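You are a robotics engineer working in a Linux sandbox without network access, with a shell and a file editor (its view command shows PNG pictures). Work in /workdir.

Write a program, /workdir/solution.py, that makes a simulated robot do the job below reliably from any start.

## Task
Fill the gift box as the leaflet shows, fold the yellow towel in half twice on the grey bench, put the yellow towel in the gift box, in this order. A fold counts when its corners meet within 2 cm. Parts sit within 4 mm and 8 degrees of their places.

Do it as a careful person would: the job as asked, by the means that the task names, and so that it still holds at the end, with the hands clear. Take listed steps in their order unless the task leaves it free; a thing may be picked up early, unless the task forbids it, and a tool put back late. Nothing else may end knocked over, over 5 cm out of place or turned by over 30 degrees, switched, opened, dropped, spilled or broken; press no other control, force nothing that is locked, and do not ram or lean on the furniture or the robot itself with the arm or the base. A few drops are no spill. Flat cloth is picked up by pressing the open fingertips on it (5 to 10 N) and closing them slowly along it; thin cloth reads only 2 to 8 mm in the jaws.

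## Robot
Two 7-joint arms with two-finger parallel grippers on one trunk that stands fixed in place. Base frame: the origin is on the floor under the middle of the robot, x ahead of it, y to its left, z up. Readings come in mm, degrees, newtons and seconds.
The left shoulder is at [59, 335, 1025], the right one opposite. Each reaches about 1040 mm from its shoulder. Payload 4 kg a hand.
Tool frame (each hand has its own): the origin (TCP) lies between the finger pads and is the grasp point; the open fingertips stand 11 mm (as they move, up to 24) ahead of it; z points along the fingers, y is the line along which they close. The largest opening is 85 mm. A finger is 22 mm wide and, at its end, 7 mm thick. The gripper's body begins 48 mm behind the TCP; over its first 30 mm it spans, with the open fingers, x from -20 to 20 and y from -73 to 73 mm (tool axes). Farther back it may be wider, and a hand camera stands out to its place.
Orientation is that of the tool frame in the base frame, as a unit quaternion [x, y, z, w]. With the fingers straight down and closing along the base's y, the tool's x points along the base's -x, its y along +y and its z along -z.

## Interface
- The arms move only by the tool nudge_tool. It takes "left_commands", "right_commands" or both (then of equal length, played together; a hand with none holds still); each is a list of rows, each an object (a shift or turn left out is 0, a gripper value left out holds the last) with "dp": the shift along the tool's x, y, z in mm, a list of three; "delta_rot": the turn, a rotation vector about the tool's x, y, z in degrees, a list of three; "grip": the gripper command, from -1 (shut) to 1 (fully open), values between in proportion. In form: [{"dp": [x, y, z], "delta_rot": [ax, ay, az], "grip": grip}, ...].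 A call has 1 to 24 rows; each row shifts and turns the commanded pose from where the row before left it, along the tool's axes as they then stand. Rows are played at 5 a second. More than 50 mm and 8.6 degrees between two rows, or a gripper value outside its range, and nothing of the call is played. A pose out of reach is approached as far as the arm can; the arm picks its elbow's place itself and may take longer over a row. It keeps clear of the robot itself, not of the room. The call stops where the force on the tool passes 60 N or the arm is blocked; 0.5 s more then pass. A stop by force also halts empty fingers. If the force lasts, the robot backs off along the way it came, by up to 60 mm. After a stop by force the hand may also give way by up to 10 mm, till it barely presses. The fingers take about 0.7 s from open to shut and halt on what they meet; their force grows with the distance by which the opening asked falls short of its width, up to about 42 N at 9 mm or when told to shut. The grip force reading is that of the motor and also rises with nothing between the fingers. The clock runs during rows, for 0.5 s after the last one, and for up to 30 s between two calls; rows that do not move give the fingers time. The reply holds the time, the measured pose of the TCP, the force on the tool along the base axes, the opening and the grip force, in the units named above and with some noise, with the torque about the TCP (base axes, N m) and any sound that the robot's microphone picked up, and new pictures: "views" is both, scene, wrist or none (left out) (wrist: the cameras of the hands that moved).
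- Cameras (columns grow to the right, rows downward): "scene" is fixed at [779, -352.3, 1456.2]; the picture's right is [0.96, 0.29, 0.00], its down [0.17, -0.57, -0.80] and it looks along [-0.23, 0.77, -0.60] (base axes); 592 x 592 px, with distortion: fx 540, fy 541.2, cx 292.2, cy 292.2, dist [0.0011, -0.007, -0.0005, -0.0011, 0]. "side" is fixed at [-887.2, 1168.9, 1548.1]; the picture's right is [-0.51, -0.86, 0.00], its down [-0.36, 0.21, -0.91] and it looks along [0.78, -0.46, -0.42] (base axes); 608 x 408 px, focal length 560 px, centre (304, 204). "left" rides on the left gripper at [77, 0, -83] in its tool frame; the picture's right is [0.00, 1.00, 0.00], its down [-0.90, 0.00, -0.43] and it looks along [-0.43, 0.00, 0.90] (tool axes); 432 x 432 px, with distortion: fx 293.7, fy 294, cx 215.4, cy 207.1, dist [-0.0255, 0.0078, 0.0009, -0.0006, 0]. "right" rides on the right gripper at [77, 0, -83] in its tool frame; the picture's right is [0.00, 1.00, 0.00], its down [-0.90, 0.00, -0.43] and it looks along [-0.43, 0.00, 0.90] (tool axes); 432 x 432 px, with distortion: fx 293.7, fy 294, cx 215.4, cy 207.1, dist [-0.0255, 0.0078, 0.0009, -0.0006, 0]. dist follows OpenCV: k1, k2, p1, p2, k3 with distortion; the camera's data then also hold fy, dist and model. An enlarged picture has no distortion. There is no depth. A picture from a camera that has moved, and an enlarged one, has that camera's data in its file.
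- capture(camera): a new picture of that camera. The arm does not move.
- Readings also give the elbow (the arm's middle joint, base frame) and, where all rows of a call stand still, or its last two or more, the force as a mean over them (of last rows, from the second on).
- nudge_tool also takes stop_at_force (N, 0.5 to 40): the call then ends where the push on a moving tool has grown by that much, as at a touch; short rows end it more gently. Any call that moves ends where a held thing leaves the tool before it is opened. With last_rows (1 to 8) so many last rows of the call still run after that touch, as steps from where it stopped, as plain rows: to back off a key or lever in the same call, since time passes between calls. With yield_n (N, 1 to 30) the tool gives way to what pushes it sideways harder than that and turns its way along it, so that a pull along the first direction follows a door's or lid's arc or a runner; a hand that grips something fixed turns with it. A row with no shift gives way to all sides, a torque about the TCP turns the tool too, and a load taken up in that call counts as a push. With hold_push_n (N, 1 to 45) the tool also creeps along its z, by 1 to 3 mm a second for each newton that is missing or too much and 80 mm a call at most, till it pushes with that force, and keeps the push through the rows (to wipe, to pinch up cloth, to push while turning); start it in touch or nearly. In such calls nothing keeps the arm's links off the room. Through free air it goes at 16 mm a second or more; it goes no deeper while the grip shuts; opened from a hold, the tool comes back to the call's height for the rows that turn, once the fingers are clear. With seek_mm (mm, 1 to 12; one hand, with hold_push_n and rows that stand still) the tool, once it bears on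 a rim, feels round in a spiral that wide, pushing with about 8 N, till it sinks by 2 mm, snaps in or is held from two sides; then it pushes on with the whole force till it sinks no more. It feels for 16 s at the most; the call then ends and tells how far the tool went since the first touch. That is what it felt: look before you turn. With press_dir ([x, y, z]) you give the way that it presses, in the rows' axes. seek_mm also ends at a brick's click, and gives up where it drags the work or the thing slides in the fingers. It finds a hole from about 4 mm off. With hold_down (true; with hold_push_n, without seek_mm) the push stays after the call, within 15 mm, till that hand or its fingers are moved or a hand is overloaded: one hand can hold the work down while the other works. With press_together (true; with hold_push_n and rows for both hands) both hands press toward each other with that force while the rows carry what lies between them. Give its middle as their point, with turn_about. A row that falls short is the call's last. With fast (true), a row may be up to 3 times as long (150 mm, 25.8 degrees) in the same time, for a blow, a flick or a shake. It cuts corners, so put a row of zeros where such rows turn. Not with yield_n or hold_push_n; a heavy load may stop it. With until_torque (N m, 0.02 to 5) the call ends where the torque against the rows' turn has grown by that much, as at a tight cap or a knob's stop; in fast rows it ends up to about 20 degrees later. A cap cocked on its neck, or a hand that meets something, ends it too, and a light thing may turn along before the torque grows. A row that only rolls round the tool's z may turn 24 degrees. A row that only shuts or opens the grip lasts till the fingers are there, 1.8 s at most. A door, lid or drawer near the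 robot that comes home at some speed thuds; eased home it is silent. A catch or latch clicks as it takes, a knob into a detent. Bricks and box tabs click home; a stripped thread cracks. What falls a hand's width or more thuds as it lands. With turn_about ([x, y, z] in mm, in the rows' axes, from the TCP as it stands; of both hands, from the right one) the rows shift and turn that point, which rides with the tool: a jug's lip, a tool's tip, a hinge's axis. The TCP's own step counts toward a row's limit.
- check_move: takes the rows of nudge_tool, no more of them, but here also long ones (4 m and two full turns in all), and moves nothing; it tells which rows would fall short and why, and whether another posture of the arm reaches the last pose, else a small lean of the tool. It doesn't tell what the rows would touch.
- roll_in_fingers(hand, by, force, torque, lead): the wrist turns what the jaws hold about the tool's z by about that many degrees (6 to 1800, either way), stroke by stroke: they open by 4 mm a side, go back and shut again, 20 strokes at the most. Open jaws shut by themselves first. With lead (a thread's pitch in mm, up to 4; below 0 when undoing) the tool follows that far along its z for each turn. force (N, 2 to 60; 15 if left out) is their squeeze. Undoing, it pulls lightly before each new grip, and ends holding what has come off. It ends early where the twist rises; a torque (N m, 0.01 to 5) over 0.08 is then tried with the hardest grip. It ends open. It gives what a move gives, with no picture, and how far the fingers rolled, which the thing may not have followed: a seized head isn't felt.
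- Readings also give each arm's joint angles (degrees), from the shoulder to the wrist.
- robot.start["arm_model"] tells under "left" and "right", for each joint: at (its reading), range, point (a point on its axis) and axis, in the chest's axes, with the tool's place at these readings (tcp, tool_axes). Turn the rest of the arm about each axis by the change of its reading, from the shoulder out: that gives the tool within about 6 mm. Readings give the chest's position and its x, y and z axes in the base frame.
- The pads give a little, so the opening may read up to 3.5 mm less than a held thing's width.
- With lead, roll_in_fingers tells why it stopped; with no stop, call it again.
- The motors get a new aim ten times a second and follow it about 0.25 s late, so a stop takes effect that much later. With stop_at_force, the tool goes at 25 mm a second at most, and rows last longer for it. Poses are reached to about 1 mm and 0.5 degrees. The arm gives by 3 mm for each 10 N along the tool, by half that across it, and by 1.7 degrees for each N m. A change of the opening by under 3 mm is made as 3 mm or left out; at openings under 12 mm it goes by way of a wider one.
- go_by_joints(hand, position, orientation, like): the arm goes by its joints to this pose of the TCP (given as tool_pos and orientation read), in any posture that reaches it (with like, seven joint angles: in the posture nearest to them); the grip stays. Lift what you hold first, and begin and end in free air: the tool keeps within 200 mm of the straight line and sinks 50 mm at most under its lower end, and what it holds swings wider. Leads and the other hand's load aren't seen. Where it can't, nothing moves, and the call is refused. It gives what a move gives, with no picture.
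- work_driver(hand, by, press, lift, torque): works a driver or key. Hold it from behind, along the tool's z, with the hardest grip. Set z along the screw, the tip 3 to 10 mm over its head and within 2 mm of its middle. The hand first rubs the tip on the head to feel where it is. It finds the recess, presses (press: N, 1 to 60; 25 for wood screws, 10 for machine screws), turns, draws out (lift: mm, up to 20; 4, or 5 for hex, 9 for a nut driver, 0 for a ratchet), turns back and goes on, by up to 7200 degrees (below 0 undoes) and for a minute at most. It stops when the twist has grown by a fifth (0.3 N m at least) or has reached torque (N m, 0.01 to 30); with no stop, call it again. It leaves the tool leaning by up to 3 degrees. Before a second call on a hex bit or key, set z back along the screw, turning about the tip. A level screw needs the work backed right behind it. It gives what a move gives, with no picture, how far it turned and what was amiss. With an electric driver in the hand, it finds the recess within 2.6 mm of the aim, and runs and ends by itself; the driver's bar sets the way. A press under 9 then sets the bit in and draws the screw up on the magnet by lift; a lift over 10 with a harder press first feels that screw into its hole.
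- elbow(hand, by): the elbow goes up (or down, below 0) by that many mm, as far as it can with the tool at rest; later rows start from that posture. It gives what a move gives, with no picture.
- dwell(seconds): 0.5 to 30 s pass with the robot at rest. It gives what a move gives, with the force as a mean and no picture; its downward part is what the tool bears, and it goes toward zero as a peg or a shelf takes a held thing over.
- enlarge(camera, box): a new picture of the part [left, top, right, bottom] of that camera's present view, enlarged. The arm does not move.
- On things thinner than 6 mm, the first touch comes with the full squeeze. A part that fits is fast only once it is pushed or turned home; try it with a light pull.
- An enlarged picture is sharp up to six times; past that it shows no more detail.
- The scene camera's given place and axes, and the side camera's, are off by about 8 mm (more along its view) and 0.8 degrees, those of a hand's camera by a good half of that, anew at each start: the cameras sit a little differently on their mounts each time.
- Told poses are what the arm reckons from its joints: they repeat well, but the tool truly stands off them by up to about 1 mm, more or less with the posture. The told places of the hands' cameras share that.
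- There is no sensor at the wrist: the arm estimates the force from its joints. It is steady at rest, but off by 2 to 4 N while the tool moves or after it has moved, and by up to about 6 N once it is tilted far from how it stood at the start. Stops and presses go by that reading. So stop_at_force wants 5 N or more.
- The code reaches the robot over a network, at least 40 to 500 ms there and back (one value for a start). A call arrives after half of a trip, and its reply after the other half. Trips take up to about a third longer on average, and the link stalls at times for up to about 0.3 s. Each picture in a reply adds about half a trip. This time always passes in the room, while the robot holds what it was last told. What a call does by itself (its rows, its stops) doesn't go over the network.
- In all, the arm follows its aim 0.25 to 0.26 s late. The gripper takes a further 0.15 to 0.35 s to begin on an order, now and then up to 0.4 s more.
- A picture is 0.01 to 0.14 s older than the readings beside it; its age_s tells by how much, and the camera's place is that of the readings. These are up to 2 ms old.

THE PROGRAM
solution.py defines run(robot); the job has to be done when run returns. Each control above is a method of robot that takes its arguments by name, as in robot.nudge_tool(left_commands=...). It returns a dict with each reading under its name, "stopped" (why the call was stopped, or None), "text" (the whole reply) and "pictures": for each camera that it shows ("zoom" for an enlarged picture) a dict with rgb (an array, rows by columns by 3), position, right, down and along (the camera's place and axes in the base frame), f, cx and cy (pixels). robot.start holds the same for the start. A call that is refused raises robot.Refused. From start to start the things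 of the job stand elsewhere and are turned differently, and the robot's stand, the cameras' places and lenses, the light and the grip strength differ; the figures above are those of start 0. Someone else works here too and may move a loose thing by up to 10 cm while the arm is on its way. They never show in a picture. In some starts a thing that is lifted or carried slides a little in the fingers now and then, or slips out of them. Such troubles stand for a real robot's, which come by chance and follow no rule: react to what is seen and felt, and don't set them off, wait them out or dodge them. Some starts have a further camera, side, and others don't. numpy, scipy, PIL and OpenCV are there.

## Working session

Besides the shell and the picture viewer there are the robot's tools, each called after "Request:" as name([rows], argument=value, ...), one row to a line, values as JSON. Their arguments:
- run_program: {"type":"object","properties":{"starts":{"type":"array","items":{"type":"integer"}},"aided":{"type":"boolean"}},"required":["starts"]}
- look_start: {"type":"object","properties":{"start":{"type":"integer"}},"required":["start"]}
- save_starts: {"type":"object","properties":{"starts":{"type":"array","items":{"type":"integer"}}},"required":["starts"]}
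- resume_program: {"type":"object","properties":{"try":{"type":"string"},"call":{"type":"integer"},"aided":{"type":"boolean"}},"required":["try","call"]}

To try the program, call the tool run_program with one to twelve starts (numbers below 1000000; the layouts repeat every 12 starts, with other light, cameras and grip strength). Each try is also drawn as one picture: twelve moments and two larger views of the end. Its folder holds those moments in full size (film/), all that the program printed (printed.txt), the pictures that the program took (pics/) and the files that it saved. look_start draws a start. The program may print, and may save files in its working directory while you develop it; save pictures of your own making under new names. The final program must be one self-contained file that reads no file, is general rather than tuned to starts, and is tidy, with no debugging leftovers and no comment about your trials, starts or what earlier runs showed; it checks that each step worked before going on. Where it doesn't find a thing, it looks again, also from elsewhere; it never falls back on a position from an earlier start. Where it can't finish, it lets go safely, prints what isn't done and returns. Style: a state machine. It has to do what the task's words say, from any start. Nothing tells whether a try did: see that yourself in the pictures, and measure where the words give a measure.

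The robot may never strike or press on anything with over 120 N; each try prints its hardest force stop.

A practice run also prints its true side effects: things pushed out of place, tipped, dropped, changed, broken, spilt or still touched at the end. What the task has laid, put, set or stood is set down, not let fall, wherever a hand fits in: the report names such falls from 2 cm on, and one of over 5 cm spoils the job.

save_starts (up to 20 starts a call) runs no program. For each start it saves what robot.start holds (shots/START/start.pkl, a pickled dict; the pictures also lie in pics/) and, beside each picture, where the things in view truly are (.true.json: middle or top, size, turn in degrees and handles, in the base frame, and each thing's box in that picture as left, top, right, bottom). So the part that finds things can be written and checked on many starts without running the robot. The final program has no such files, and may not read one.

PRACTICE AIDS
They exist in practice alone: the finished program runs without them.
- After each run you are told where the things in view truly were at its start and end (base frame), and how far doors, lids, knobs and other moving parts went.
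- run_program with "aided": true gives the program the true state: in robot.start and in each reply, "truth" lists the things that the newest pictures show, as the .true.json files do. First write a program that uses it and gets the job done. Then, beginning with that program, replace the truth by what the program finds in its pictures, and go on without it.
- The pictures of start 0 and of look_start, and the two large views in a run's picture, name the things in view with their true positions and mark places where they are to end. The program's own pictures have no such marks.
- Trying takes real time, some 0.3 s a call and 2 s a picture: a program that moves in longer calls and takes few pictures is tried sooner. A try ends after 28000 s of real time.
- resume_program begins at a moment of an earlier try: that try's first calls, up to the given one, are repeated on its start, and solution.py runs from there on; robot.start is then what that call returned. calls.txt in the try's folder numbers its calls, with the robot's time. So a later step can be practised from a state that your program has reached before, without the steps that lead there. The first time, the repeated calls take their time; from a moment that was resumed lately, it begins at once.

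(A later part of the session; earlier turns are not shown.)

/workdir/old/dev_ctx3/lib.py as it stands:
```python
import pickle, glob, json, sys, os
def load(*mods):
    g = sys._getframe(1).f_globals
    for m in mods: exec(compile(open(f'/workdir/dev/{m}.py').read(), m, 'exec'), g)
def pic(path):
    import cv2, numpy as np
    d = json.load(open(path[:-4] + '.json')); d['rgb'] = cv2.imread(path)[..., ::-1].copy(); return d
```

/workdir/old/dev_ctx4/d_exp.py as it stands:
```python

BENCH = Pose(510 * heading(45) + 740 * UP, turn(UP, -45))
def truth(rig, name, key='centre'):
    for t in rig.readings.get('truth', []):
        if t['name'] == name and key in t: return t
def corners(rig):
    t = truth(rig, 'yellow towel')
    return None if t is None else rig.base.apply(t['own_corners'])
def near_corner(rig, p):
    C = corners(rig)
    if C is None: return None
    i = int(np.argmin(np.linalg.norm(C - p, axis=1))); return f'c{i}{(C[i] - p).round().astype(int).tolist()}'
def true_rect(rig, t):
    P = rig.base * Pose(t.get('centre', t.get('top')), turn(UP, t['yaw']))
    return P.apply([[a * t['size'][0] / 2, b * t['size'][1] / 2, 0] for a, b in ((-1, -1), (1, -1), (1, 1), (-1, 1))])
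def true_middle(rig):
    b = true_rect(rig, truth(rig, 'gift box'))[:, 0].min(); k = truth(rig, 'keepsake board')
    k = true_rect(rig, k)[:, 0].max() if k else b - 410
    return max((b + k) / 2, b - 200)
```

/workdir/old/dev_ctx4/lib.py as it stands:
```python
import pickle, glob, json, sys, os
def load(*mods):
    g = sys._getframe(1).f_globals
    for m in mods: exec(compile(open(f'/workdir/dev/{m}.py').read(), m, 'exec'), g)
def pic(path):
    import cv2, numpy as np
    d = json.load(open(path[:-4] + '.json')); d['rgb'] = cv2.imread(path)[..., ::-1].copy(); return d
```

```bash
cd /workdir/dev; cat m_rig.py; cat d_towel.py d_lim.py; cat d_rec.py; cat mj; cat t_f2.py
```

```text
# ---------------------------------------------------------------- cameras

class View:
    """One picture, freed of its distortion, with its camera; an enlarged one knows the whole picture it is part of."""

    def __init__(self, picture, camera, base, mount, tool=None, whole=None, opening=85.0):
        self.camera, self.mount, self.whole, self.opening, self.cache = camera, mount, whole, opening, {}
        axes = np.column_stack([picture["right"], picture["down"], picture["along"]])
        self.told = base * Pose(picture["position"], Rotation.from_matrix(axes).as_matrix())
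        self.tool = Pose(tool.p, self.told.R @ HAND_CAMERA.R.T) if tool else None
        if tool:
            self.told = self.tool * HAND_CAMERA
        self.f = np.array([picture["f"], picture.get("fy", picture["f"])], float)
        self.c = np.array([picture["cx"], picture["cy"]], float)
        self.rgb = np.ascontiguousarray(picture["rgb"])
        self.size = np.array(self.rgb.shape[1::-1])
        if np.any(picture.get("dist", 0)):
            K = np.array([[self.f[0], 0, self.c[0]], [0, self.f[1], self.c[1]], [0, 0, 1]])
            maps = cv2.initUndistortRectifyMap(K, np.array(picture["dist"], float), None, K, self.rgb.shape[1::-1], cv2.CV_32FC1)
            self.rgb = cv2.remap(self.rgb, *maps, cv2.INTER_CUBIC, borderMode=cv2.BORDER_REPLICATE)

    @property
    def pose(self):
        return self.told * Pose(self.mount[:3], from_rotvec(self.mount[3:]))

    def project(self, points, pose=None):
        q = (pose or self.pose).local(points)
        return q[..., :2] / np.maximum(q[..., 2:], 1.0) * self.f + self.c

    def rays(self, pixels):
        n = (np.asarray(pixels, float) - self.c) / self.f
        return unit(np.concatenate([n, np.ones(n.shape[:-1] + (1,))], axis=-1) @ self.pose.R.T)

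    def on_level(self, pixels, z):
        rays, eye = self.rays(pixels), self.pose.p
        return eye + rays * ((z - eye[2]) / np.minimum(rays[..., 2], -1e-3))[..., None]

    def inside(self, pixels, margin=0.0):
        return ((pixels >= margin) & (pixels <= self.size - 1 - margin)).all(axis=-1)

    def pixels_per_mm(self, point):
        return self.f[0] / max(self.pose.local(point)[2], 1.0)


# ---------------------------------------------------------------- the robot

class Trouble(Exception):
    """A step did not work; the message says what was seen or felt."""


class Blocked(Trouble):
    """An arm did not get where it was to go."""


class Arm:
    def __init__(self, rig, name):
        self.rig, self.name = rig, name
        self.kin = Kinematics(rig.robot.start["arm_model"][name], rig.base * Pose(rig.readings["chest position"]))
        self.opening = 85.0

    def read(self, what):
        return np.array(self.rig.readings[f"{self.name}_{what}"], float)

    @property
    def pose(self):
        return self.rig.base * Pose(self.read("tool_pos"), Rotation.from_quat(self.read("orientation")).as_matrix())

    def misses(self, pose):
        return norm(self.pose.p - pose.p) > 22 or turn_between(self.pose.R, pose.R) > 6

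    @property
    def joints(self):
        return self.read("joint angles")

    @property
    def width(self):
        return float(self.read("width"))

    @property  #D
    def force(self):  #D
        return self.rig.base.R @ self.read("force")  #D


class Rig:
    """The robot's controls in the bench's frame: x along its front edge, y away from the robot, z up from its top."""

    def __init__(self, robot, bench):
        self.robot, self.readings, self.base = robot, dict(robot.start), bench.inverse()
        self.left, self.right = Arm(self, "left"), Arm(self, "right")
        self.mounts = {name: np.zeros(6) for name in ("left", "right", "scene", "side")}
        self.lenses = {name: View(p, name, self.base, self.mounts[name]) for name, p in robot.start["pictures"].items()}

    def call(self, control, **arguments):
        reply = getattr(self.robot, control)(**arguments)
        self.readings.update(reply)
        return reply

    def rows(self, paths, speed, spin):
        """Rows that take each arm through its poses, all arms in step; also the pose after each row."""
        rows, poses = {arm: [] for arm in paths}, {arm: [arm.pose] for arm in paths}
        for goals in zip(*paths.values()):
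            legs = {arm: (poses[arm][-1], goal) for arm, goal in zip(paths, goals)}
            count = max(max(norm(b.p - a.p) * 5 / speed, turn_between(a.R, b.R) * 5 / spin) for a, b in legs.values())
            count = max(1, math.ceil(count - 1e-6))
            for arm, (a, b) in legs.items():
                for i in range(count):
                    poses[arm].append(a.towards(b, (i + 1) / count) if i + 1 < count else b)
                    step = poses[arm][-2].inverse() * poses[arm][-1]
                    rows[arm].append({"dp": step.p.tolist(), "delta_rot": np.degrees(to_rotvec(step.R)).tolist()})
        return rows, poses

    def move(self, paths, speed=240.0, spin=41.0, opening=None, **options):
        """Moves the arms along straight legs ({arm: [poses]}, mm/s, deg/s); returns why it stopped, or None.

        Where the hands come very near each other they creep, and stop at a touch."""
        rows, poses = self.rows(paths, speed, spin)
        if opening is not None:
            for arm in paths:
                rows[arm][0]["grip"], arm.opening = grip_command(opening), opening
        total = len(next(iter(rows.values())))
        gaps = [hands_gap(*pair) for pair in zip(*(poses.get(arm, [arm.pose] * (total + 1)) for arm in (self.left, self.right)))]
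        size = 2 if min(gaps[1:]) < 10 else math.ceil(total / math.ceil(total / 24))
        if size == 2 and total > 2: note('NEARHANDS', np.round(gaps).astype(int).tolist())  #D
        for i in range(0, total, size):
            guard = {"stop_at_force": 12} if min(gaps[i + 1:i + size + 1]) < 10 else {}
            reply = self.call("nudge_tool", **{f"{a.name}_commands": rows[a][i:i + size] for a in paths}, **{**guard, **options})
            due = {arm: poses[arm][min(i + size, total)] for arm in paths}
            if not reply["stopped"] and any(arm.misses(due[arm]) for arm in paths):
                self.call("dwell", seconds=1.0)
            if reply["stopped"] or any(arm.misses(due[arm]) for arm in paths):
                return reply["stopped"] or "fell short"
        return None

    def go(self, paths, **options):
        """A move that has to come to its end."""
        why = self.move(paths, **options)
        if why:
            raise Blocked(f"a move was cut short ({why})")

    def reaches(self, arm, poses):
        """Whether the arm can follow these poses from where it is, by the robot's own check."""
        reply = self.robot.check_move(**{f"{arm.name}_commands": self.rows({arm: poses}, np.inf, np.inf)[0][arm]})
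        note('REACHES', reply["text"][:200])  #D
        return "fall short" not in reply["text"]

    def swing(self, arm, pose, like):
        """Goes to a pose in free air by the joints; tells whether there was a way."""
        told = self.base.inverse() * pose
        try:
            why = self.call("go_by_joints", hand=arm.name, position=told.p.tolist(),
                            orientation=Rotation.from_matrix(told.R).as_quat().tolist(), like=[float(a) for a in like])["stopped"]
        except self.robot.Refused:
            return False
        if why:
            raise Blocked(f"the {arm.name} arm was stopped on its way ({why})")
        return True

    def travel(self, arm, goal, then=(), opening=None):
        """Goes through free air to the goal, in a posture from which the poses after it can be followed."""
        kin, ahead = arm.kin, densely([goal, *then])
        best = kin.follow(ahead, arm.joints)
        if best is None:
            raise Trouble(f"the {arm.name} arm cannot reach the place")
        for way in ways_between(arm.pose, goal):
            run = kin.follow(densely([arm.pose, *way]) + ahead[1:], arm.joints, bound=True)
            if run and np.abs(run[1][-1] - best[1][-1]).max() < 60:
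                if not self.move({arm: way}, opening=opening):
                    return
                break
        high = kin.follow(densely([aloft(goal), goal]) + ahead[1:], arm.joints)
        entry, posture = (aloft(goal), high[1][0]) if high else (goal, best[1][0])
        if arm.pose.p[2] < SAFE_HEIGHT - 5:
            self.move({arm: [aloft(arm.pose)]})
        detour = (q for raised in ((10.0, 85.0), (-15.0, 115.0)) for q in kin.stations(arm.joints, posture, SAFE_HEIGHT + 40, *raised))
        while not self.swing(arm, entry, posture):
            if not any(self.swing(arm, kin.tool(station), station) for station in detour):
                raise Blocked(f"the {arm.name} arm finds no way to the place")
        self.go({arm: [goal]}, opening=opening)

    def grip(self, arms, *openings, **options):
        """Sets the fingers to each of the openings in turn."""
        rows = [{"grip": grip_command(mm)} for mm in openings]
        for arm in arms:
            arm.opening = openings[-1]
        return self.call("nudge_tool", **{f"{arm.name}_commands": rows for arm in arms}, **options)["stopped"]

    def view(self, picture, camera, whole=None):
        arm = getattr(self, camera, None)
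        return View(picture, camera, self.base, self.mounts[camera], arm and arm.pose, whole, arm and arm.width)

    def look(self, camera, steady=False):
        """A new picture; with `steady` the arm first comes fully to rest."""
        if steady:
            self.call("dwell", seconds=0.5)
        self.lenses[camera] = self.view(self.call("capture", camera=camera)["pictures"][camera], camera)
        return self.lenses[camera]

    def look_at(self, camera, point, radius):
        """An enlarged picture of the ball with this centre and radius, within the camera's last picture."""
        whole = self.lenses[camera]
        side = float(np.clip(2 * radius * whole.pixels_per_mm(point), whole.size.min() / 6, whole.size.min()))
        corner = np.clip(whole.project(point) - side / 2, 0, whole.size - side)
        picture = self.call("enlarge", camera=camera, box=[int(v) for v in (*corner, *(corner + side))])["pictures"]["zoom"]
        return self.view(picture, camera, whole)


BENCH = Pose(510 * heading(45) + 740 * UP, turn(UP, -45))
HAND_CAMERA = Pose([76.8, 0.0, -83.0], frame([-0.4305, 0.0, 0.9026], [0.0, 1.0, 0.0]))
SAFE_HEIGHT = 230.0


def aloft(pose):
    """The pose drawn back and up to where the arm may swing freely."""
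    way = unit(UP - pose.R[:, 2])
    return pose.shifted(way * max(0.0, SAFE_HEIGHT - pose.p[2]) / way[2])


def ways_between(a, b):
    """Ways through free air: straight, if the hand stays high enough so, and aloft, rolling either way round."""
    rim = [[x, y * side, z] for x, y, z in ((0, 45, 24), (102, 18, -78), (82, 47, -166), (0, 73, -60), (-56, 21, -86)) for side in (-1, 1)]
    lows = [pose.apply(rim)[:, 2].min() for pose in densely([a, b])]
    if min(lows) > min(lows[0], lows[-1], 110) - 12:
        yield [b]
    high_a, high_b = aloft(a), aloft(b)
    swing = unit(np.cross(a.R[:, 2], b.R[:, 2])) * math.radians(angle_between(a.R[:, 2], b.R[:, 2]))
    roll = azimuth((from_rotvec(swing) @ a.R).T @ b.R[:, 0])
    for roll in (roll, roll - math.copysign(360, roll)):
        yield [*(Pose(high_a.p + t * (high_b.p - high_a.p), from_rotvec(t * swing) @ a.R @ turn(UP, t * roll)) for t in np.linspace(0, 1, 5)), b]


def viewpoint(arm, target, side, tilt, distance):
    """The pose from which the hand's camera, on that side and tilted outward, has the target above the fingers."""
    about = np.cross(level(target - arm.kin.shoulder), UP)
    for lean in sorted(range(-70, 71, 2), key=abs):
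        R = turn(about, lean) @ tool_down(side, -tilt)
        pose = Pose(target - R @ HAND_CAMERA.apply(distance * unit([0, -0.15, 1])), R)
        if 300 < arm.kin.span(pose) < 695:
            return pose
    raise Trouble(f"the {arm.name} arm cannot get a view of the place")


def densely(poses):
    """The path through the poses, in steps that the arm's postures can be followed along."""
    path = [poses[0]]
    for a, b in zip(poses, poses[1:]):
        count = math.ceil(max(norm(b.p - a.p) / 70, turn_between(a.R, b.R) / 18, 0.5))
        path += [a.towards(b, (i + 1) / count) for i in range(count)]
    return path


def grip_command(mm):
    return float(np.clip(mm / 42.5 - 1, -1, 1))

def _choose(self):
    if self.towel_in: return None
    p = self.packing; view = p.see_board(); p.board = Board().find([view]); p.leaflet = leaflet_obstacle(view)
    self.cloth = Cloth(self.rig, p.box, p.board, p.obstacles())
    return self.look_at_towel
Job.choose = Job.check_parts = _choose
REAL_LIMIT = 2000
REAL_LIMIT = 3300


import pickle, time as _time, traceback
class TimeUp(BaseException): pass
class Recorder:
    def __init__(s, robot):
        s._r, s.start, s.Refused, s.log, s.n = robot, robot.start, robot.Refused, [], 0
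        s.log.append(('start', {}, s.strip(robot.start))); s.t0 = _time.time()
        s.f = open('log.txt', 'w'); s.clock = 0
    def strip(s, r):
        r = dict(r); r['pictures'] = {k: {a: b for a, b in p.items() if a != 'rgb'} for k, p in r.get('pictures', {}).items()}
        return r
    def note(s, *a):
        s.f.write(f'[{s.n} {s.clock:.1f}] ' + ' '.join(str(np.round(x, 1).tolist()) if isinstance(x, (np.ndarray, float)) else str(x) for x in a) + '\n'); s.f.flush()
    def __getattr__(s, name):
        def f(**kw):
            t = _time.time()
            if t - s.t0 > globals().get('REAL_LIMIT', 1300): raise TimeUp()
            try: r = getattr(s._r, name)(**kw)
            except s.Refused as e:
                s.note('REFUSED', name, str(e)[:300]); raise
            s.n += 1; s.clock = r.get('clock', s.clock)
            s.log.append((name, kw, s.strip(r)))
            hands = [h for h in ('left', 'right') if h + '_commands' in kw or kw.get('hand') == h]
            msg = ' '.join(f"{h[0]}{r[h+'_tool_pos']} w{r[h+'_width']} F{r[h+'_force']} J{[round(a) for a in r[h+'_joint angles']]}" for h in hands if h + '_tool_pos' in r)
            opt = {k: v for k, v in kw.items() if not k.endswith('commands') and k not in ('position', 'orientation', 'like', 'hand')}
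            s.note('  .', name[:5], opt or '', msg, r['stopped'] or '', r.get('sound', '') or '', f'({_time.time()-t:.0f}s)')
            odd = [l for l in r['text'].split('\n') if not l.startswith(('clock', 'left_', 'right_', 'chest', 'taken')) and 'joints allow' not in l and 'stops so far' not in l and 'times; it' not in l and l != r['stopped']]
            if odd: s.note('  !', odd)
            return r
        return f
    def save(s):
        s.note('real', _time.time() - s.t0)
        pickle.dump(s.log, open('log.pkl', 'wb'))
note = None
def run(robot, _run=run):
    global note
    rec = Recorder(robot); note = rec.note
    try: _run(rec)
    except TimeUp: print('time up')
    except Exception:
        rec.note(traceback.format_exc()); print(traceback.format_exc()[-80:])
    finally: rec.save()
#!/bin/sh
# dev build of the whole job; extra files (overrides) go after m_job.py
/workdir/dev/mk m_col.py m_out.py m_box.py m_part.py m_hand.py m_plan.py m_pack.py m_cloth.py m_job.py "$@"
import pickle,re,glob,sys,numpy as np
for d in sorted(glob.glob('/workdir/runs/'+sys.argv[1])):
    L=open(d+'/log.txt').read().split('\n')
    def rel(l):
        C=np.array(eval(l[l.index('[[',l.index('worst') if 'worst' in l else 0):].split(']]')[0]+']]')); return C
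    for i,l in enumerate(L):
        if 'GAP2 worst' in l:
            e=[x for x in L[:i] if 'EDGES' in x][-1]; e=np.array(eval(e[e.rindex('[['):])); C=rel(l); arcs=[x.split()[3:5] for x in L[:i] if '] ARC' in x][-4:]
            lf=list(np.argsort(e[:,0])[:2]); rt=list(np.argsort(e[:,0])[2:]); o=np.argsort(C[:,2]); LL,UL=[j for j in o if j in lf]; UR,LR=[j for j in o if j in rt]
            def show(C,R=np.eye(2)): return 'LL%s UR%s LR%s'%tuple(str(((C[j]-C[UL])[:2]@R).round().astype(int).tolist()).replace(' ','') for j in (LL,UR,LR))
            s=f"{d[-3:]} L{arcs[-1][0]} R{'/'.join(a[1] for a in arcs)} {show(C)} {l.split()[4]}"
            for m in L[i+1:]:
                if 'GAP1' in m: break
                if '] STACK' in m: s+=f" | edge w{m.split()[3]} {show(rel(m))}"
                if 'GAP3' in m: s+=f" | box {show(np.array(eval(m[m.rindex('[['):])))} {m.split()[4]}"
            print(s)
```

```bash
cd /workdir/dev; python3 t_f2.py '051_*'; python3 t_f2.py '049_*' 2>&1 | tail -14; grep -h -E "STACK|LEG|GAP3" /workdir/runs/051_*120/log.txt /workdir/runs/051_*122/log.txt | cut -c1-260; cat d_exp.py | head -60
```

```text
120 L7.7 R5.3/4.3/4.3/4.3 LL[10,-1] UR[-3,-3] LR[6,2] 14 | edge w9.1 LL[15,0] UR[-6,0] LR[3,7] | box LL[17,-18] UR[-4,2] LR[6,4] 29
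121 L7.6 R5.0/5.0/5.0/5.0 LL[8,-4] UR[-19,-4] LR[-3,-4] 27 | edge w9.2 LL[11,-3] UR[-16,-6] LR[0,5] | box LL[11,-11] UR[-18,2] LR[-5,-1] 32
122 L8.0 R6.5/6.5/6.5/6.5 LL[9,-3] UR[-17,-8] LR[-7,-8] 27 | edge w9.5 LL[10,-1] UR[-19,-7] LR[-10,-1] | box LL[14,-17] UR[-18,-5] LR[-10,-6] 34
124 L7.2 R6.8/6.8/6.8/6.8 LL[9,-8] UR[-6,-6] LR[0,-8] 15 | edge w9.2 LL[9,-7] UR[-8,0] LR[2,0] | box LL[12,-16] UR[-3,-3] LR[5,-9] 21
126 L7.2 R6.0/6.0/6.0/6.0 LL[8,-4] UR[-19,-5] LR[-6,-6] 27 | edge w8.7 LL[10,-3] UR[-17,-7] LR[-3,1] | box LL[8,-8] UR[-19,0] LR[-6,-5] 28
128 L6.5 R6.5/6.5/6.5/6.5 LL[7,-1] UR[-18,-9] LR[-5,-2] 26 | edge w8.7 LL[10,0] UR[-18,-7] LR[2,8] | box LL[7,-2] UR[-19,-4] LR[-6,0] 26
129 L7.3 R6.7/6.7/6.7/6.7 LL[12,-5] UR[1,-12] LR[5,-10] 13 | edge w9.2 LL[12,-4] UR[0,-10] LR[4,-2] | box LL[12,-10] UR[-1,-9] LR[3,-10] 16
130 L5.9 R6.3/6.3/6.3/6.3 LL[11,-6] UR[2,-13] LR[4,-6] 13 | edge w9.2 LL[12,-5] UR[0,-9] LR[7,3] | box LL[13,-11] UR[5,-12] LR[11,-7] 17
131 L6.8 R5.9/5.9/5.9/5.9 LL[10,-3] UR[-4,-5] LR[1,-5] 14 | edge w9.2 LL[13,-2] UR[-6,-1] LR[2,8] | box LL[12,-5] UR[-3,-1] LR[3,-6] 15
Traceback (most recent call last):
  File "/workdir/dev/t_f2.py", line 11, in <module>
    s=f"{d[-3:]} L{arcs[-1][0]} R{'/'.join(a[1] for a in arcs)} {show(C)} {l.split()[4]}"
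                   ~~~~^^^^
IndexError: list index out of range
[444 741.5] STACK 9.1 worst 21 [[17,-19,34],[8,-26,23],[14,-26,13],[29,-26,9]]
[445 746.1] LEG 9.1 [68.0, 163.0, 300.0] worst 33 [[16,172,329],[4,165,332],[13,143,323],[27,141,322]]
[446 750.2] LEG 9.1 [446.0, 237.0, 302.0] worst 35 [[460,285,333],[455,298,334],[432,293,325],[425,281,322]]
[447 755.5] LEG 9.1 [283.0, 273.0, 33.0] worst 27 [[280,323,60],[273,336,51],[267,331,42],[255,315,40]]
[449 759.4] GAP3 worst 29 [[263,330,28],[264,341,16],[260,337,8],[240,324,8]] [[-69.0, -105.0, 25.0], [-79.0, -107.0, 13.0], [-75.0, -109.0, 5.0], [-58.0, -127.0, 5.0]]
[430 851.0] STACK 9.5 worst 30 [[15,-20,42],[6,-26,23],[25,-19,16],[35,-20,15]]
[431 856.7] LEG 9.2 [60.0, 160.0, 302.0] worst 34 [[18,177,334],[4,164,330],[23,148,318],[33,148,321]]
[432 859.9] LEG 9.2 [279.0, 283.0, 303.0] worst 34 [[238,295,335],[223,285,327],[243,271,314],[253,269,317]]
[433 864.1] LEG 9.2 [261.0, 117.0, 34.0] worst 32 [[217,116,69],[202,107,54],[221,104,41],[232,98,42]]
[435 868.9] GAP3 worst 34 [[208,92,25],[200,95,10],[218,97,10],[231,80,8]] [[-67.0, -103.0, 21.0], [-75.0, -102.0, 6.0], [-57.0, -97.0, 6.0], [-43.0, -114.0, 4.0]]

def truth(rig, name, key='centre'):
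    for t in rig.readings.get('truth', []):
        if t['name'] == name and key in t: return t
def corners(rig):
    t = truth(rig, 'yellow towel')
    return None if t is None or 'own_corners' not in t else rig.base.apply(t['own_corners'])
def near_corner(rig, p):
    C = corners(rig)
    if C is None: return None
    i = int(np.argmin(np.linalg.norm(C - p, axis=1))); return f'c{i}{(C[i] - p).round().astype(int).tolist()}'
def true_rect(rig, t):
    P = rig.base * Pose(t.get('centre', t.get('top')), turn(UP, t['yaw']))
    return P.apply([[a * t['size'][0] / 2, b * t['size'][1] / 2, 0] for a, b in ((-1, -1), (1, -1), (1, 1), (-1, 1))])
def true_bounds(rig):
    c = true_rect(rig, truth(rig, 'gift box')); e = np.vstack([np.linspace(c[i], c[i - 1], 60) for i in range(4)]); b = e[e[:, 1] < 270, 0].min(); k = truth(rig, 'keepsake board')
    k = true_rect(rig, k)[:, 0].max() if k else b - 410
    return k, b
def true_error(rig, part, pose):
    for t in rig.readings.get('truth', []):
        if t['name'].startswith(part.colour) and 'centre' in t:
            return f"err{(pose.p - rig.base.apply(t['centre'])).round(1).tolist()} tilt {angle_between(pose.R[:, 2], UP):.1f}/{t['tilt']}".replace(', ', ',')
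def cs(rig):
    C = corners(rig)
    return '' if C is None else str(np.round(C).astype(int).tolist()).replace(' ', '')
def gaps(rig, folds):
    C = corners(rig)
    if C is None: return ''
    pairs = ((0, 1), (3, 2)) + (((0, 3), (1, 2), (0, 2), (1, 3)) if folds == 2 else ())
    return f"worst {max(norm((C[i] - C[j])[:2]) for i, j in pairs):.0f} {cs(rig)}"
```

```bash
cd /workdir/dev; cat t_v.py; grep -H -E "ZOOM[23]" /workdir/runs/051_*/log.txt | sed 's/.*runs\///; s/\/log.txt//' | cut -c1-200; ls /workdir/runs/051_*120/pics | tail
```

```text
from lib import *
load('m_geo','m_kin','m_rig','d_exp','m_col','m_out','m_box','m_part','m_hand'); from mont import mont
ims=[]
for a in sys.argv[3:]:
    run,ks=a.split(':'); V=replay(run)
    for k in ks.split(','):
        v=V[max(i for i in V if i<=int(k))]; im=v.rgb[...,::-1].copy(); cv2.putText(im,f'{run[-2:]}:{k}',(3,20),0,.7,(0,255,255),2); ims.append(im)
mont(ims,'/workdir/v/a.png',int(sys.argv[1]),int(sys.argv[2]))
051_start120:[428 710.6] ZOOM2 [-171.3, 32.5, 0.0] -0.4 worst 14 [[-164,37,22],[-173,32,13],[-170,35,6],[-160,34,3]]
051_start120:[437 726.3] ZOOM2 [10.8, -37.5, 0.0] 0.2 worst 15 [[17,-28,20],[8,-33,10],[12,-28,1],[22,-28,-3]]
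051_start120:[453 766.0] ZOOM3 [251.3, 342.3, 3.0] -97.2 worst 29 [[263,330,28],[264,341,16],[260,337,8],[240,324,8]]
051_start121:[426 632.6] ZOOM2 [-86.5, 49.6, 0.0] -0.7 worst 27 [[-70,52,24],[-86,52,10],[-67,56,6],[-59,52,3]]
051_start121:[435 645.1] ZOOM2 [73.2, -37.3, 0.0] 0.3 worst 26 [[89,-31,20],[75,-31,7],[93,-26,3],[101,-28,-3]]
051_start121:[453 690.5] ZOOM3 [401.4, 65.9, 4.0] -2.2 worst 32 [[414,71,26],[401,73,12],[419,71,10],[430,60,7]]
051_start122:[414 818.1] ZOOM2 [-170.5, 35.1, 0.0] 1.9 worst 27 [[-159,37,28],[-169,37,9],[-152,45,7],[-143,42,3]]
051_start122:[423 834.7] ZOOM2 [3.2, -35.7, 0.0] 0.8 worst 27 [[13,-31,21],[4,-31,7],[22,-23,5],[30,-26,0]]
051_start122:[439 873.7] ZOOM3 [199.9, 87.4, 4.1] -3.1 worst 34 [[208,92,25],[200,95,10],[218,97,10],[231,80,8]]
051_start124:[518 778.9] ZOOM2 [-218.1, 14.6, 0.0] 7.2 worst 15 [[-217,22,15],[-211,20,31],[-202,20,3],[-211,28,6]]
051_start124:[527 792.1] ZOOM2 [-68.4, -36.7, 0.0] 0.3 worst 15 [[-66,-25,13],[-61,-28,29],[-52,-28,-2],[-59,-21,5]]
051_start124:[546 833.8] ZOOM3 [122.6, 278.3, 4.2] -67.8 worst 21 [[136,283,17],[133,273,30],[128,264,7],[139,281,8]]
051_start126:[408 595.9] ZOOM2 [-135.2, 49.4, 0.0] -0.7 worst 27 [[-120,52,21],[-133,53,10],[-114,58,7],[-106,54,3]]
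051_start126:[417 609.9] ZOOM2 [53.0, -36.5, 0.0] 0.2 worst 26 [[68,-29,16],[55,-29,8],[74,-24,5],[81,-27,0]]
051_start126:[424 619.1] ZOOM2 [52.8, -35.9, 0.0] 0.3 worst 26 [[68,-29,16],[55,-29,8],[74,-24,5],[81,-27,0]]
051_start126:[431 627.7] ZOOM2 [53.4, -36.4, 0.0] 0.5 worst 26 [[68,-29,16],[55,-29,8],[74,-24,5],[81,-27,0]]
051_start126:[447 661.6] ZOOM3 [415.7, 90.0, 4.0] 17.5 worst 28 [[429,98,25],[415,99,14],[433,105,11],[443,100,7]]
051_start128:[415 677.6] ZOOM2 [-157.7, 31.5, 0.0] 3.1 worst 26 [[-157,30,8],[-144,37,32],[-132,38,3],[-139,39,8]]
051_start128:[424 691.6] ZOOM2 [25.5, -34.9, 0.0] 0.4 worst 25 [[28,-32,5],[41,-28,30],[52,-25,-1],[46,-24,4]]
051_start128:[440 725.7] ZOOM3 [319.2, 104.7, 3.4] 0.2 worst 26 [[320,104,10],[334,108,33],[346,105,7],[339,108,11]]
051_start129:[419 770.3] ZOOM2 [-140.8, 32.9, 0.0] 5.0 worst 13 [[-143,33,11],[-139,35,30],[-132,40,3],[-144,45,6]]
051_start129:[428 785.3] ZOOM2 [13.4, -35.6, 0.0] -0.4 worst 15 [[15,-31,10],[19,-30,28],[28,-24,-3],[16,-19,5]]
051_start129:[444 824.9] ZOOM3 [221.3, 170.8, 4.0] -28.9 worst 16 [[221,174,16],[225,170,30],[232,166,7],[227,181,10]]
051_start130:[410 591.3] ZOOM2 [-79.8, 42.5, 0.0] 4.4 worst 13 [[-78,41,10],[-76,48,29],[-69,48,3],[-80,54,6]]
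051_start130:[419 604.2] ZOOM2 [76.5, -35.1, 0.0] 0.1 worst 13 [[78,-34,8],[81,-27,28],[88,-28,-1],[77,-21,5]]
051_start130:[435 641.5] ZOOM3 [291.1, 355.9, 4.0] -85.9 worst 17 [[292,356,16],[296,351,29],[293,348,7],[303,362,10]]
051_start131:[380 643.5] ZOOM2 [-127.7, 25.6, 0.0] 5.3 worst 14 [[-125,32,13],[-120,32,30],[-111,34,3],[-121,37,7]]
051_start131:[389 658.2] ZOOM2 [41.6, -36.9, 0.0] -0.3 worst 15 [[46,-27,12],[52,-28,29],[61,-26,-1],[51,-24,5]]
051_start131:[405 694.2] ZOOM3 [338.0, 107.1, 3.6] -22.2 worst 15 [[342,112,17],[346,105,30],[354,103,7],[345,112,10]]
485_zoom.json
485_zoom.png
488_left.json
488_left.png
501_left.json
501_left.png
502_zoom.json
502_zoom.png
505_left.json
505_left.png
```

```bash
cd /workdir/dev; cat lib.py | head -50; python3 t_v.py 4 400 051_start120:428,453 051_start121:426,453 051_start122:414,439 051_start124:518,546 051_start128:415,440 051_start130:410,435
```

```text
import pickle, glob, json, sys, os
def load(*mods):
    g = sys._getframe(1).f_globals
    for m in mods: exec(compile(open(f'/workdir/dev/{m}.py').read(), m, 'exec'), g)
def pic(path):
    import cv2, numpy as np
    d = json.load(open(path[:-4] + '.json')); d['rgb'] = cv2.imread(path)[..., ::-1].copy(); return d
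def views(run, cam=None):
    """(call number, picture dict, reply) of each captured picture of a run"""
    d = glob.glob(f'/workdir/runs/{run}')[0]; log = pickle.load(open(d + '/log.pkl', 'rb'))
    acc = {}
    for i, (n, k, r) in enumerate(log): acc = {**acc, **r}; log[i] = (n, k, acc)
    caps = [(i, c, r) for i, (n, k, r) in enumerate(log) if i for c in r['pictures']]
    fs = sorted(glob.glob(d + '/pics/*.png'), key=lambda f: int(os.path.basename(f).split('_')[0]))[-len(caps):]
    return {i: (pic(f), r) for f, (i, c, r) in zip(fs, caps) if cam in (None, c)}
def wrist(V, k, m, cam='left'):
    g = sys._getframe(1).f_globals; base = g['BENCH'].inverse(); p, r = V[k]
    return g['View'](p, cam, base, m, base * g['Pose'](r[cam + '_tool_pos'], g['Rotation'].from_quat(r[cam + '_orientation']).as_matrix()))
def things(s):
    T = {}
    for f in sorted(glob.glob(f'/workdir/shots/{s}/pics/*.true.json')):
        for t in json.load(open(f))['things']:
            if 'centre' in t: T[t['name'].split()[0]] = t
    return T
def data30(s):
    """overview, calibration, survey views, zooms {name: [views]} of run 030"""
    import numpy as np
    g = sys._getframe(1).f_globals; base = g['BENCH'].inverse(); m = np.zeros(6)
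    V = views(f'030_start{s}'); names = [l.split()[3] for l in open(f'/workdir/runs/030_start{s}/log.txt') if 'ZOOM' in l]; full, zooms = [], {}
    for k in sorted(V):
        p, r = V[k]; T = base * g['Pose'](r['left_tool_pos'], g['Rotation'].from_quat(r['left_orientation']).as_matrix())
        if p['f'] < 300: full.append(g['View'](p, 'left', base, m, T))
        else: zooms.setdefault(names.pop(0), []).append(g['View'](p, 'left', base, m, T, full[-1]))
    return full[:2], full[2:7], full[7:], zooms
def replay(run):
    """{call: View} of a run's left/right pictures, with the calibrated mount taken from the log"""
    import numpy as np, re
    g = sys._getframe(1).f_globals; base = g['BENCH'].inverse(); m = np.zeros(6); out = {}; whole = {}
    for l in open(f'/workdir/runs/{run}/log.txt'):
        if 'CALIB' in l: a, b = re.findall(r'\[([^\[\]]*)\]', l)[-2:]; m[:3] = eval(a); m[3:] = np.radians(eval(b)) / 10
    for l in open(f'/workdir/runs/{run}/log.txt'):
        if 'MOUNTED' in l: m[:] = eval(l[l.index('MOUNTED') + 8:])
    log = pickle.load(open(f'/workdir/runs/{run}/log.pkl', 'rb'))
    for k, (p, r) in views(run).items():
        cam = log[k][1].get('camera'); hand = cam in ('left', 'right')
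        T = base * g['Pose'](r[cam + '_tool_pos'], g['Rotation'].from_quat(r[cam + '_orientation']).as_matrix()) if hand else None
        out[k] = g['View'](p, cam, base, m if cam == 'left' else np.zeros(6), T, whole.get(cam) if log[k][0] == 'enlarge' else None, r[cam + '_width'] if hand else None)
        out[k].truth = {t['name'].split()[0]: t for t in r.get('truth', []) if 'centre' in t}
        if log[k][0] != 'enlarge': whole[cam] = out[k]
    return out
```

View /workdir/v/a.png

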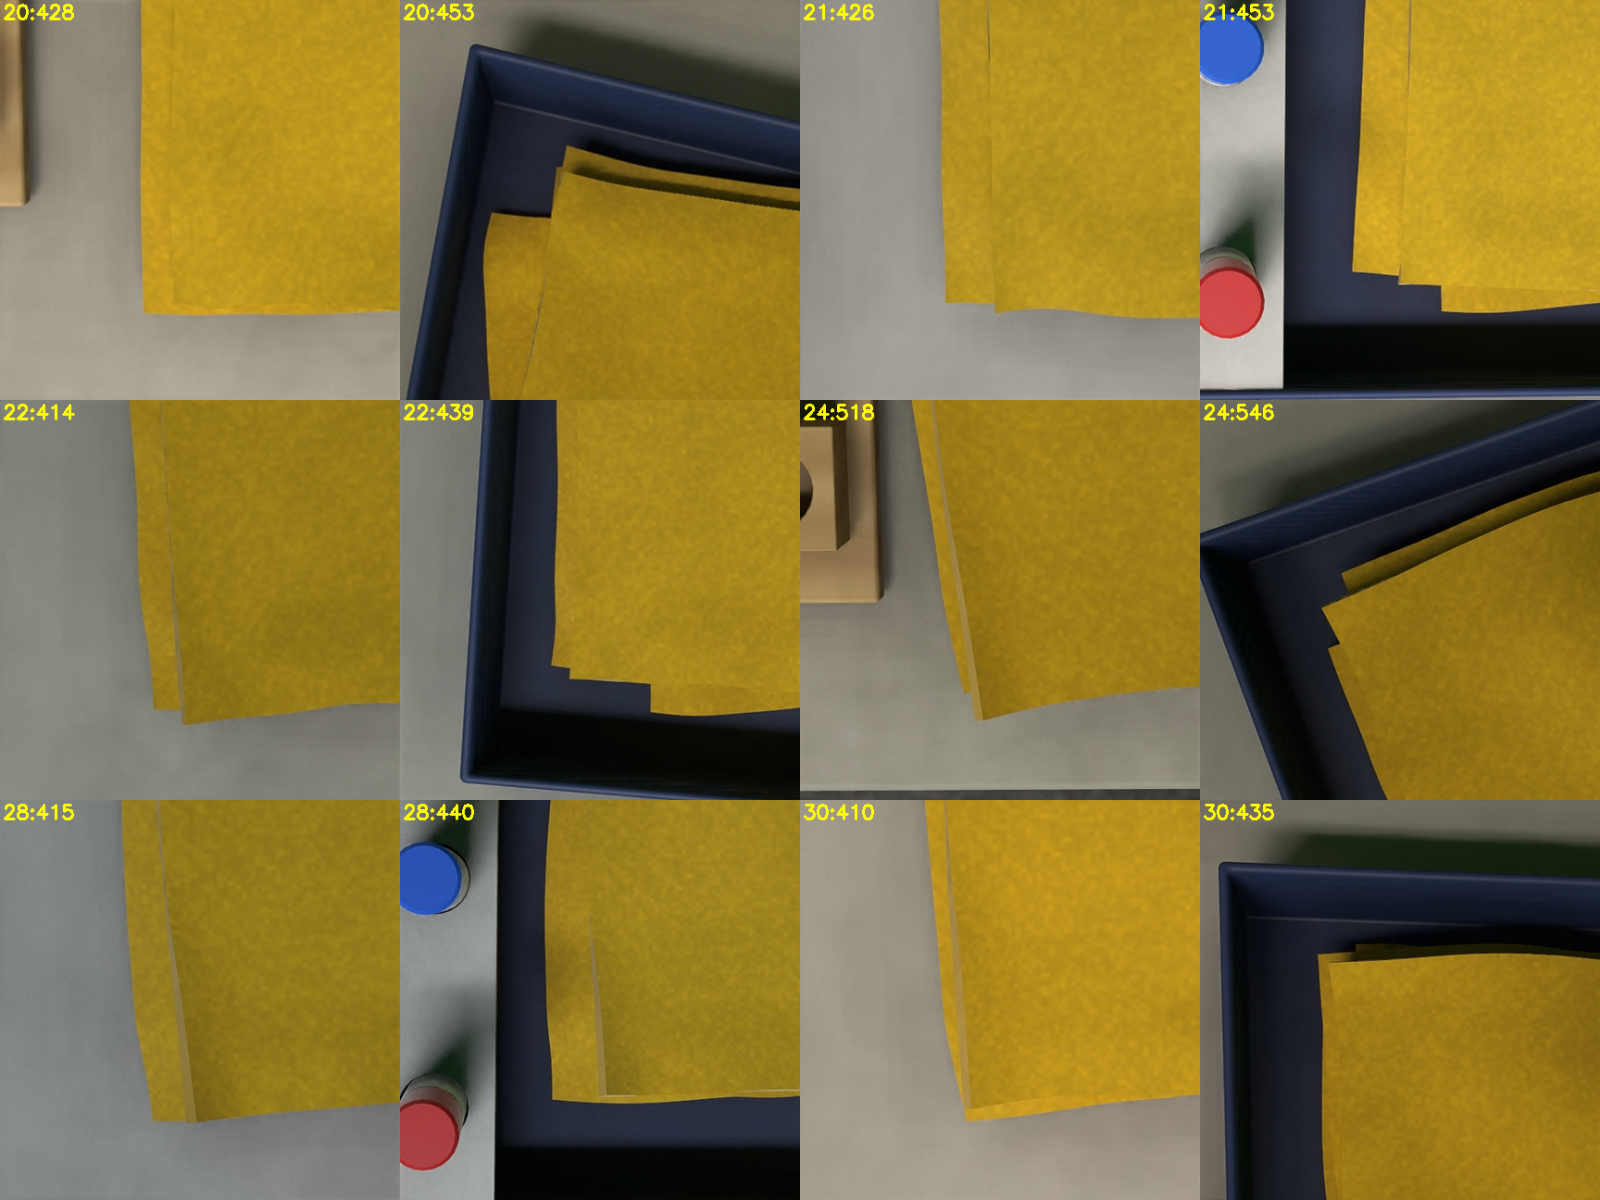

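```bash
cd /workdir/dev; cat t_fold6.py; python3 t_fold6.py '051_*'; python3 t_fold6.py '049_*'
```

```text
from t_fold import *
import pickle
I=lambda x:str(np.round(x).astype(int).tolist()).replace(' ','')
for F in folds(sys.argv[1]):
    t=C(F['TOOK'][0]); up=list(np.argsort(t[:,1])[:2]); up.sort(key=lambda i:t[i,0]); low=[{0:1,1:0,2:3,3:2}[i] for i in up]
    log=pickle.load(open(glob.glob('/workdir/runs/*'+F['run'])[0]+'/log.pkl','rb')); c=int(F['LOW'][0].split()[0][1:]); r=log[c][2]
    s=F['run'][-10:]+f" w{r['left_width']},{r['right_width']}"
    for l in F['HEM'][-4:]:
        e=l[l.index('[['):]; e=np.array(eval(e[:e.index(']]')+2])); s+=f" y{I(C(l)[low,1])} e{I(e[:,1]-C(l)[low,1])}"
    lo=C(F['LOW'][0]); g=C(F['GAP1'][0])
    print(s,'| low',I(lo[low,1]),'end',I(g[low,1]),'ex',I(e[:,0]-g[low,0]),'z',I(lo[up,2]),'gap',I((g[up]-g[low])[:,1]))
1_start120 w4.3,4.1 y[46,49] e[-6,-1] y[46,49] e[-4,0] y[46,49] e[-3,-2] y[46,49] e[-5,-2] | low [37,49] end [35,49] ex [-1,2] z [25,23] gap [1,-5]
1_start121 w4.0,4.0 y[56,55] e[-5,-5] y[56,55] e[-2,-4] y[56,55] e[-2,-1] y[56,55] e[-2,-1] | low [54,55] end [52,55] ex [0,1] z [23,25] gap [5,0]
1_start122 w4.1,4.1 y[49,51] e[-7,-4] y[49,51] e[-5,-1] y[49,51] e[-4,1] y[49,51] e[-4,0] | low [41,51] end [39,51] ex [-2,2] z [23,23] gap [7,0]
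1_start124 w4.0,3.6 y[44,44] e[0,-2] y[44,44] e[-1,-2] y[44,44] e[-1,-1] y[42,44] e[-2,0] | low [29,44] end [24,44] ex [-3,-1] z [24,17] gap [8,6]
1_start126 w3.9,3.6 y[59,56] e[-8,-8] y[59,56] e[-5,-6] y[59,56] e[-4,1] y[59,56] e[-4,1] | low [54,56] end [53,56] ex [-2,3] z [25,22] gap [4,0]
1_start128 w4.0,3.7 y[44,54] e[-4,-5] y[44,54] e[-3,-3] y[44,54] e[-2,-2] y[44,54] e[-2,-1] | low [37,54] end [36,54] ex [0,0] z [25,25] gap [1,-5]
1_start129 w3.9,3.9 y[51,55] e[-2,-1] y[50,56] e[0,0] y[50,56] e[-1,-1] y[48,56] e[0,-1] | low [39,56] end [38,56] ex [0,2] z [23,22] gap [6,-2]
1_start130 w4.0,4.0 y[53,59] e[-2,-3] y[52,59] e[-1,-3] y[52,59] e[0,-1] y[52,59] e[-1,-1] | low [47,58] end [47,58] ex [0,2] z [26,22] gap [5,-7]
1_start131 w4.4,4.0 y[43,51] e[-4,0] y[43,52] e[-3,0] y[43,52] e[-2,-1] y[42,52] e[-1,0] | low [34,51] end [32,52] ex [-2,0] z [25,20] gap [2,-1]
9_start108 w3.1,4.0 y[49,63] e[-4,-4] y[47,65] e[-3,-4] y[47,65] e[-3,-2] y[39,66] e[-3,-2] | low [17,66] end [17,66] ex [-8,-1] z [42,20] gap [8,3]
9_start109 w3.2,4.0 y[32,51] e[1,-1] y[32,51] e[0,-2] y[32,51] e[0,0] y[32,51] e[0,0] | low [31,51] end [31,51] ex [3,5] z [35,27] gap [-2,-4]
9_start110 w4.0,2.3 y[51,37] e[-8,-8] y[51,37] e[-4,-5] y[51,37] e[-4,0] y[51,37] e[-3,0] | low [51,37] end [50,37] ex [0,4] z [24,40] gap [-3,-10]
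9_start111 w4.0,4.3 y[53,52] e[-5,-4] y[53,52] e[-4,-5] y[53,52] e[-3,0] y[48,53] e[-2,-1] | low [36,52] end [34,52] ex [-4,0] z [25,15] gap [4,2]
9_start112 w4.0,2.9 y[53,49] e[-6,-2] y[53,49] e[-4,0] y[53,49] e[-4,-1] y[53,49] e[-4,-1] | low [52,49] end [51,49] ex [-1,3] z [24,16] gap [-3,-5]
9_start113 w3.9,3.9 y[45,49] e[-1,2] y[45,49] e[-1,1] y[45,49] e[0,-1] y[45,49] e[0,0] | low [43,49] end [43,49] ex [0,5] z [24,21] gap [-6,-4]
9_start115 w4.1,4.1 y[49,56] e[-4,-4] y[49,56] e[-3,-4] y[49,56] e[-3,0] y[47,56] e[-2,0] | low [39,56] end [39,56] ex [-2,0] z [22,23] gap [5,4]
9_start116 w6.0,4.1 y[58,51] e[-1,-4] y[58,51] e[-2,-4] y[58,51] e[-2,0] y[57,51] e[-2,0] | low [56,50] end [56,50] ex [-1,3] z [28,26] gap [-12,-13]
9_start117 w4.3,4.0 y[44,45] e[-6,-6] y[44,45] e[-5,-4] y[44,45] e[-4,-1] y[42,45] e[-3,0] | low [34,44] end [32,44] ex [-2,1] z [25,23] gap [1,-1]
9_start118 w4.1,4.1 y[50,56] e[-5,-2] y[50,56] e[-3,-2] y[50,56] e[-2,0] y[49,56] e[-2,-1] | low [42,56] end [41,56] ex [-3,0] z [23,21] gap [4,1]
9_start119 w4.0,4.0 y[45,52] e[-4,-1] y[45,52] e[-3,1] y[45,52] e[-2,-1] y[44,52] e[-2,-1] | low [37,51] end [37,51] ex [-2,1] z [24,23] gap [2,0]
```

```bash
cd /workdir/dev; ls /workdir/runs | sed 's/_start.*//' | sort | uniq -c | tail -22 | tr '\n' ' '; ls x*.py; ls /tmp/m_cloth_*; cat mx
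```

```text
      6 030       6 031       6 032       1 033       1 034       1 035       6 036       1 037       1 038       1 039       1 040       6 041       1 042       6 043       6 044       1 045       1 046       6 047       6 048      12 049       1 050      12 051 x1.py
x2.py
x3.py
x4.py
x60.py
x_base.py
/tmp/m_cloth_047.py
/tmp/m_cloth_049.py
/tmp/m_cloth_051.py
#!/bin/sh
/workdir/dev/mk m_col.py m_out.py m_box.py m_part.py m_hand.py m_plan.py m_pack.py m_cloth.py x_base.py "$@"
```

```bash
cd /workdir/dev; cat rounds; ./rounds '051_*' | cut -c1-250; cat t_A.py; cat x_base.py | head -40
```

```text
#!/bin/bash
for d in $(ls -d /workdir/runs/$1); do echo -n "== ${d: -3}"; grep 'STATE\|TAUT\|PINCH\|TROUBLE' $d/log.txt | sed -n '/find_lane/,/fold_once/p' | awk '{ if ($3=="STATE") {if ($4=="take_ends") printf " | %s", $1; if ($4=="fold_once") printf " OK"} else if ($3=="TAUT") printf " T%d", $5; else if ($3=="PINCH") {c=$0; match(c,/ c[0-9]\[/); printf " %s%s", substr($4,1,1), substr(c,RSTART+2,1)} else printf " !"}'; echo; done
== 120 | [338 l2 r0 T453 l3 T229 OK
== 121 | [335 l2 r0 T450 l3 T230 OK
== 122 | [329 l2 r0 T451 l3 T241 OK
== 123 | [274 l3 ! | [297 l0 r2 T454 | [328 l1 r3 T456 | [361 l3 r1 T454 l2 T225 T225 T225 | [408 l1 ! | [430 l3 r2 T454 | [463 l2 r0 T455 l1 T377 | [510 l0 r2 T439 | [541 l3 r1 T454 | [574 l2 ! | [596 l0 r2 T455 l1 T227 T227
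== 124 | [411 l2 r0 T453 l3 T234 l2 r1 T237 OK
== 125 | [281 l2 ! | [289 l2 r0 T455 l3 T233 | [332 l1 r3 T457 | [365 l2 r0 T454 | [396 l1 r3 T298 | [428 l2 r0 T456 l3 T222 T222 T223 | [473 l1 r3 T457 | [506 l0 r2 T456 | [537 l2 r3 T450 l0
== 126 | [307 l2 ! | [315 l2 r0 T449 l3 T224 T224 T223 OK
== 127 | [307 l2 r0 T456 l3 T219 T220 T220 | [353 l1 r3 T456 l2 r0 T451 l3 T226 T230 | [420 l2 r0 T454 | [451 l1 r3 T454 l2 r0 T452 | [506 l1 r0 T259 | [538 l1 r3 T451 l0 T196 T196 T196 | [584 l1 r3 T455 | [615 l2
== 128 | [320 l3 ! | [333 l0 r1 T454 l2 T246 OK
== 129 | [335 l3 r1 T454 l2 T242 OK
== 130 | [328 l3 r1 T452 l2 T234 OK
== 131 | [291 l3 r1 T457 l2 T243 OK
from lib import *
import re
load('m_geo','m_kin','m_rig','d_exp','m_col','m_out','m_box','m_part','m_hand'); from mont import mont
ims=[]; base=BENCH.inverse(); kind=sys.argv[1]
for run in sys.argv[4:]:
    L=open(f'/workdir/runs/{run}/log.txt').read().split('\n'); V=replay(run); log=pickle.load(open(f'/workdir/runs/{run}/log.pkl','rb'))
    L=[l for l in L if re.search(r'\] (TAUT|TIPS|NEAR |PINCH|TROUBLE)',l)]
    for i,l in enumerate(L[:-2]):
        if 'TAUT' in l and 'TAUT' not in L[i+1]:
            w=float(l.split()[4]); nx=L[i+1]
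            if (kind=='A' and 'TIPS' in nx and w>430) or (kind=='B' and 'NEAR' in nx and w<285):
                k=int(nx[1:].split()[0]); v=V[max(j for j in V if j<=k)]; im=v.rgb[...,::-1].copy()
                ok=('PINCH' in L[i+2]) if kind=='A' else 'None' not in nx
                t=[t for t in log[k][2]['truth'] if t['name']=='yellow towel'][0]; C=base.apply(t['own_corners'])
                for j,p in enumerate(v.project(C)): cv2.putText(im,str(j),tuple(p.astype(int).tolist()),0,.6,(0,0,255),2); cv2.circle(im,tuple(p.astype(int).tolist()),3,(255,0,0),-1)
                cv2.putText(im,f'{run[-3:]}:{k} {"ok" if ok else "NO"} {w:.0f}',(3,20),0,.7,(0,255,0) if ok else (0,0,255),2); ims.append(im[:370])
mont(ims,'/workdir/v/a.png',int(sys.argv[2]),int(sys.argv[3]))
MOUNTS = {-46: ([4.9774, 4.0327, -3.0233, -0.0062, 0.0022, 0.0009], None)}
def deg(p, r): return [*p, *np.radians(r) / 10]
MOUNTS[129] = deg([1.3,-4.6,5.9], [-3.4,0.6,2.3]), deg([3.1,0.3,5.8], [0.2,2.3,0])
def I(x): return str(np.round(x).astype(int).tolist()).replace(' ', '')
def S(s, tag, *arms):
    line = f"{tag} {s.rig.robot.clock:.0f} " + ' '.join(f'{a.name[0].upper()}{I(s.grasp(a))}w{a.width:.1f}' for a in arms) + ' ' + gaps(s.rig, 2)
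    note(line); print(line)
def true_pose(rig, name):
    t = truth(rig, name); p = rig.base.apply(t['centre']); return Pose(level(p), turn(UP, t['yaw'] + 45))
def begin(robot, key):
    rig = Rig(robot, BENCH); rig.look('scene')
    box = true_pose(rig, 'gift box'); board = true_pose(rig, 'keepsake board') if truth(rig, 'keepsake board') else Pose([-304, 180, 0])
    s = Cloth(rig, box, board, box_obstacles(box) + [(solid, board * Pose(m)) for solid, m in Board.pieces])
    for arm in (rig.left, rig.right):
        if arm.width < 15: arm.opening = 0.0
    s.box = box; rig.mounts['left'][:] = MOUNTS[key][0]; note('MOUNTED', [float(v) for v in MOUNTS[key][0]])
    if MOUNTS[key][1] is not None: rig.mounts['right'][:] = MOUNTS[key][1]
    return s
```

```bash
cd /workdir/dev; python3 t_A.py A 6 300 051_start123 051_start125 051_start127 051_start120 051_start129
```

```text
(no output)
```

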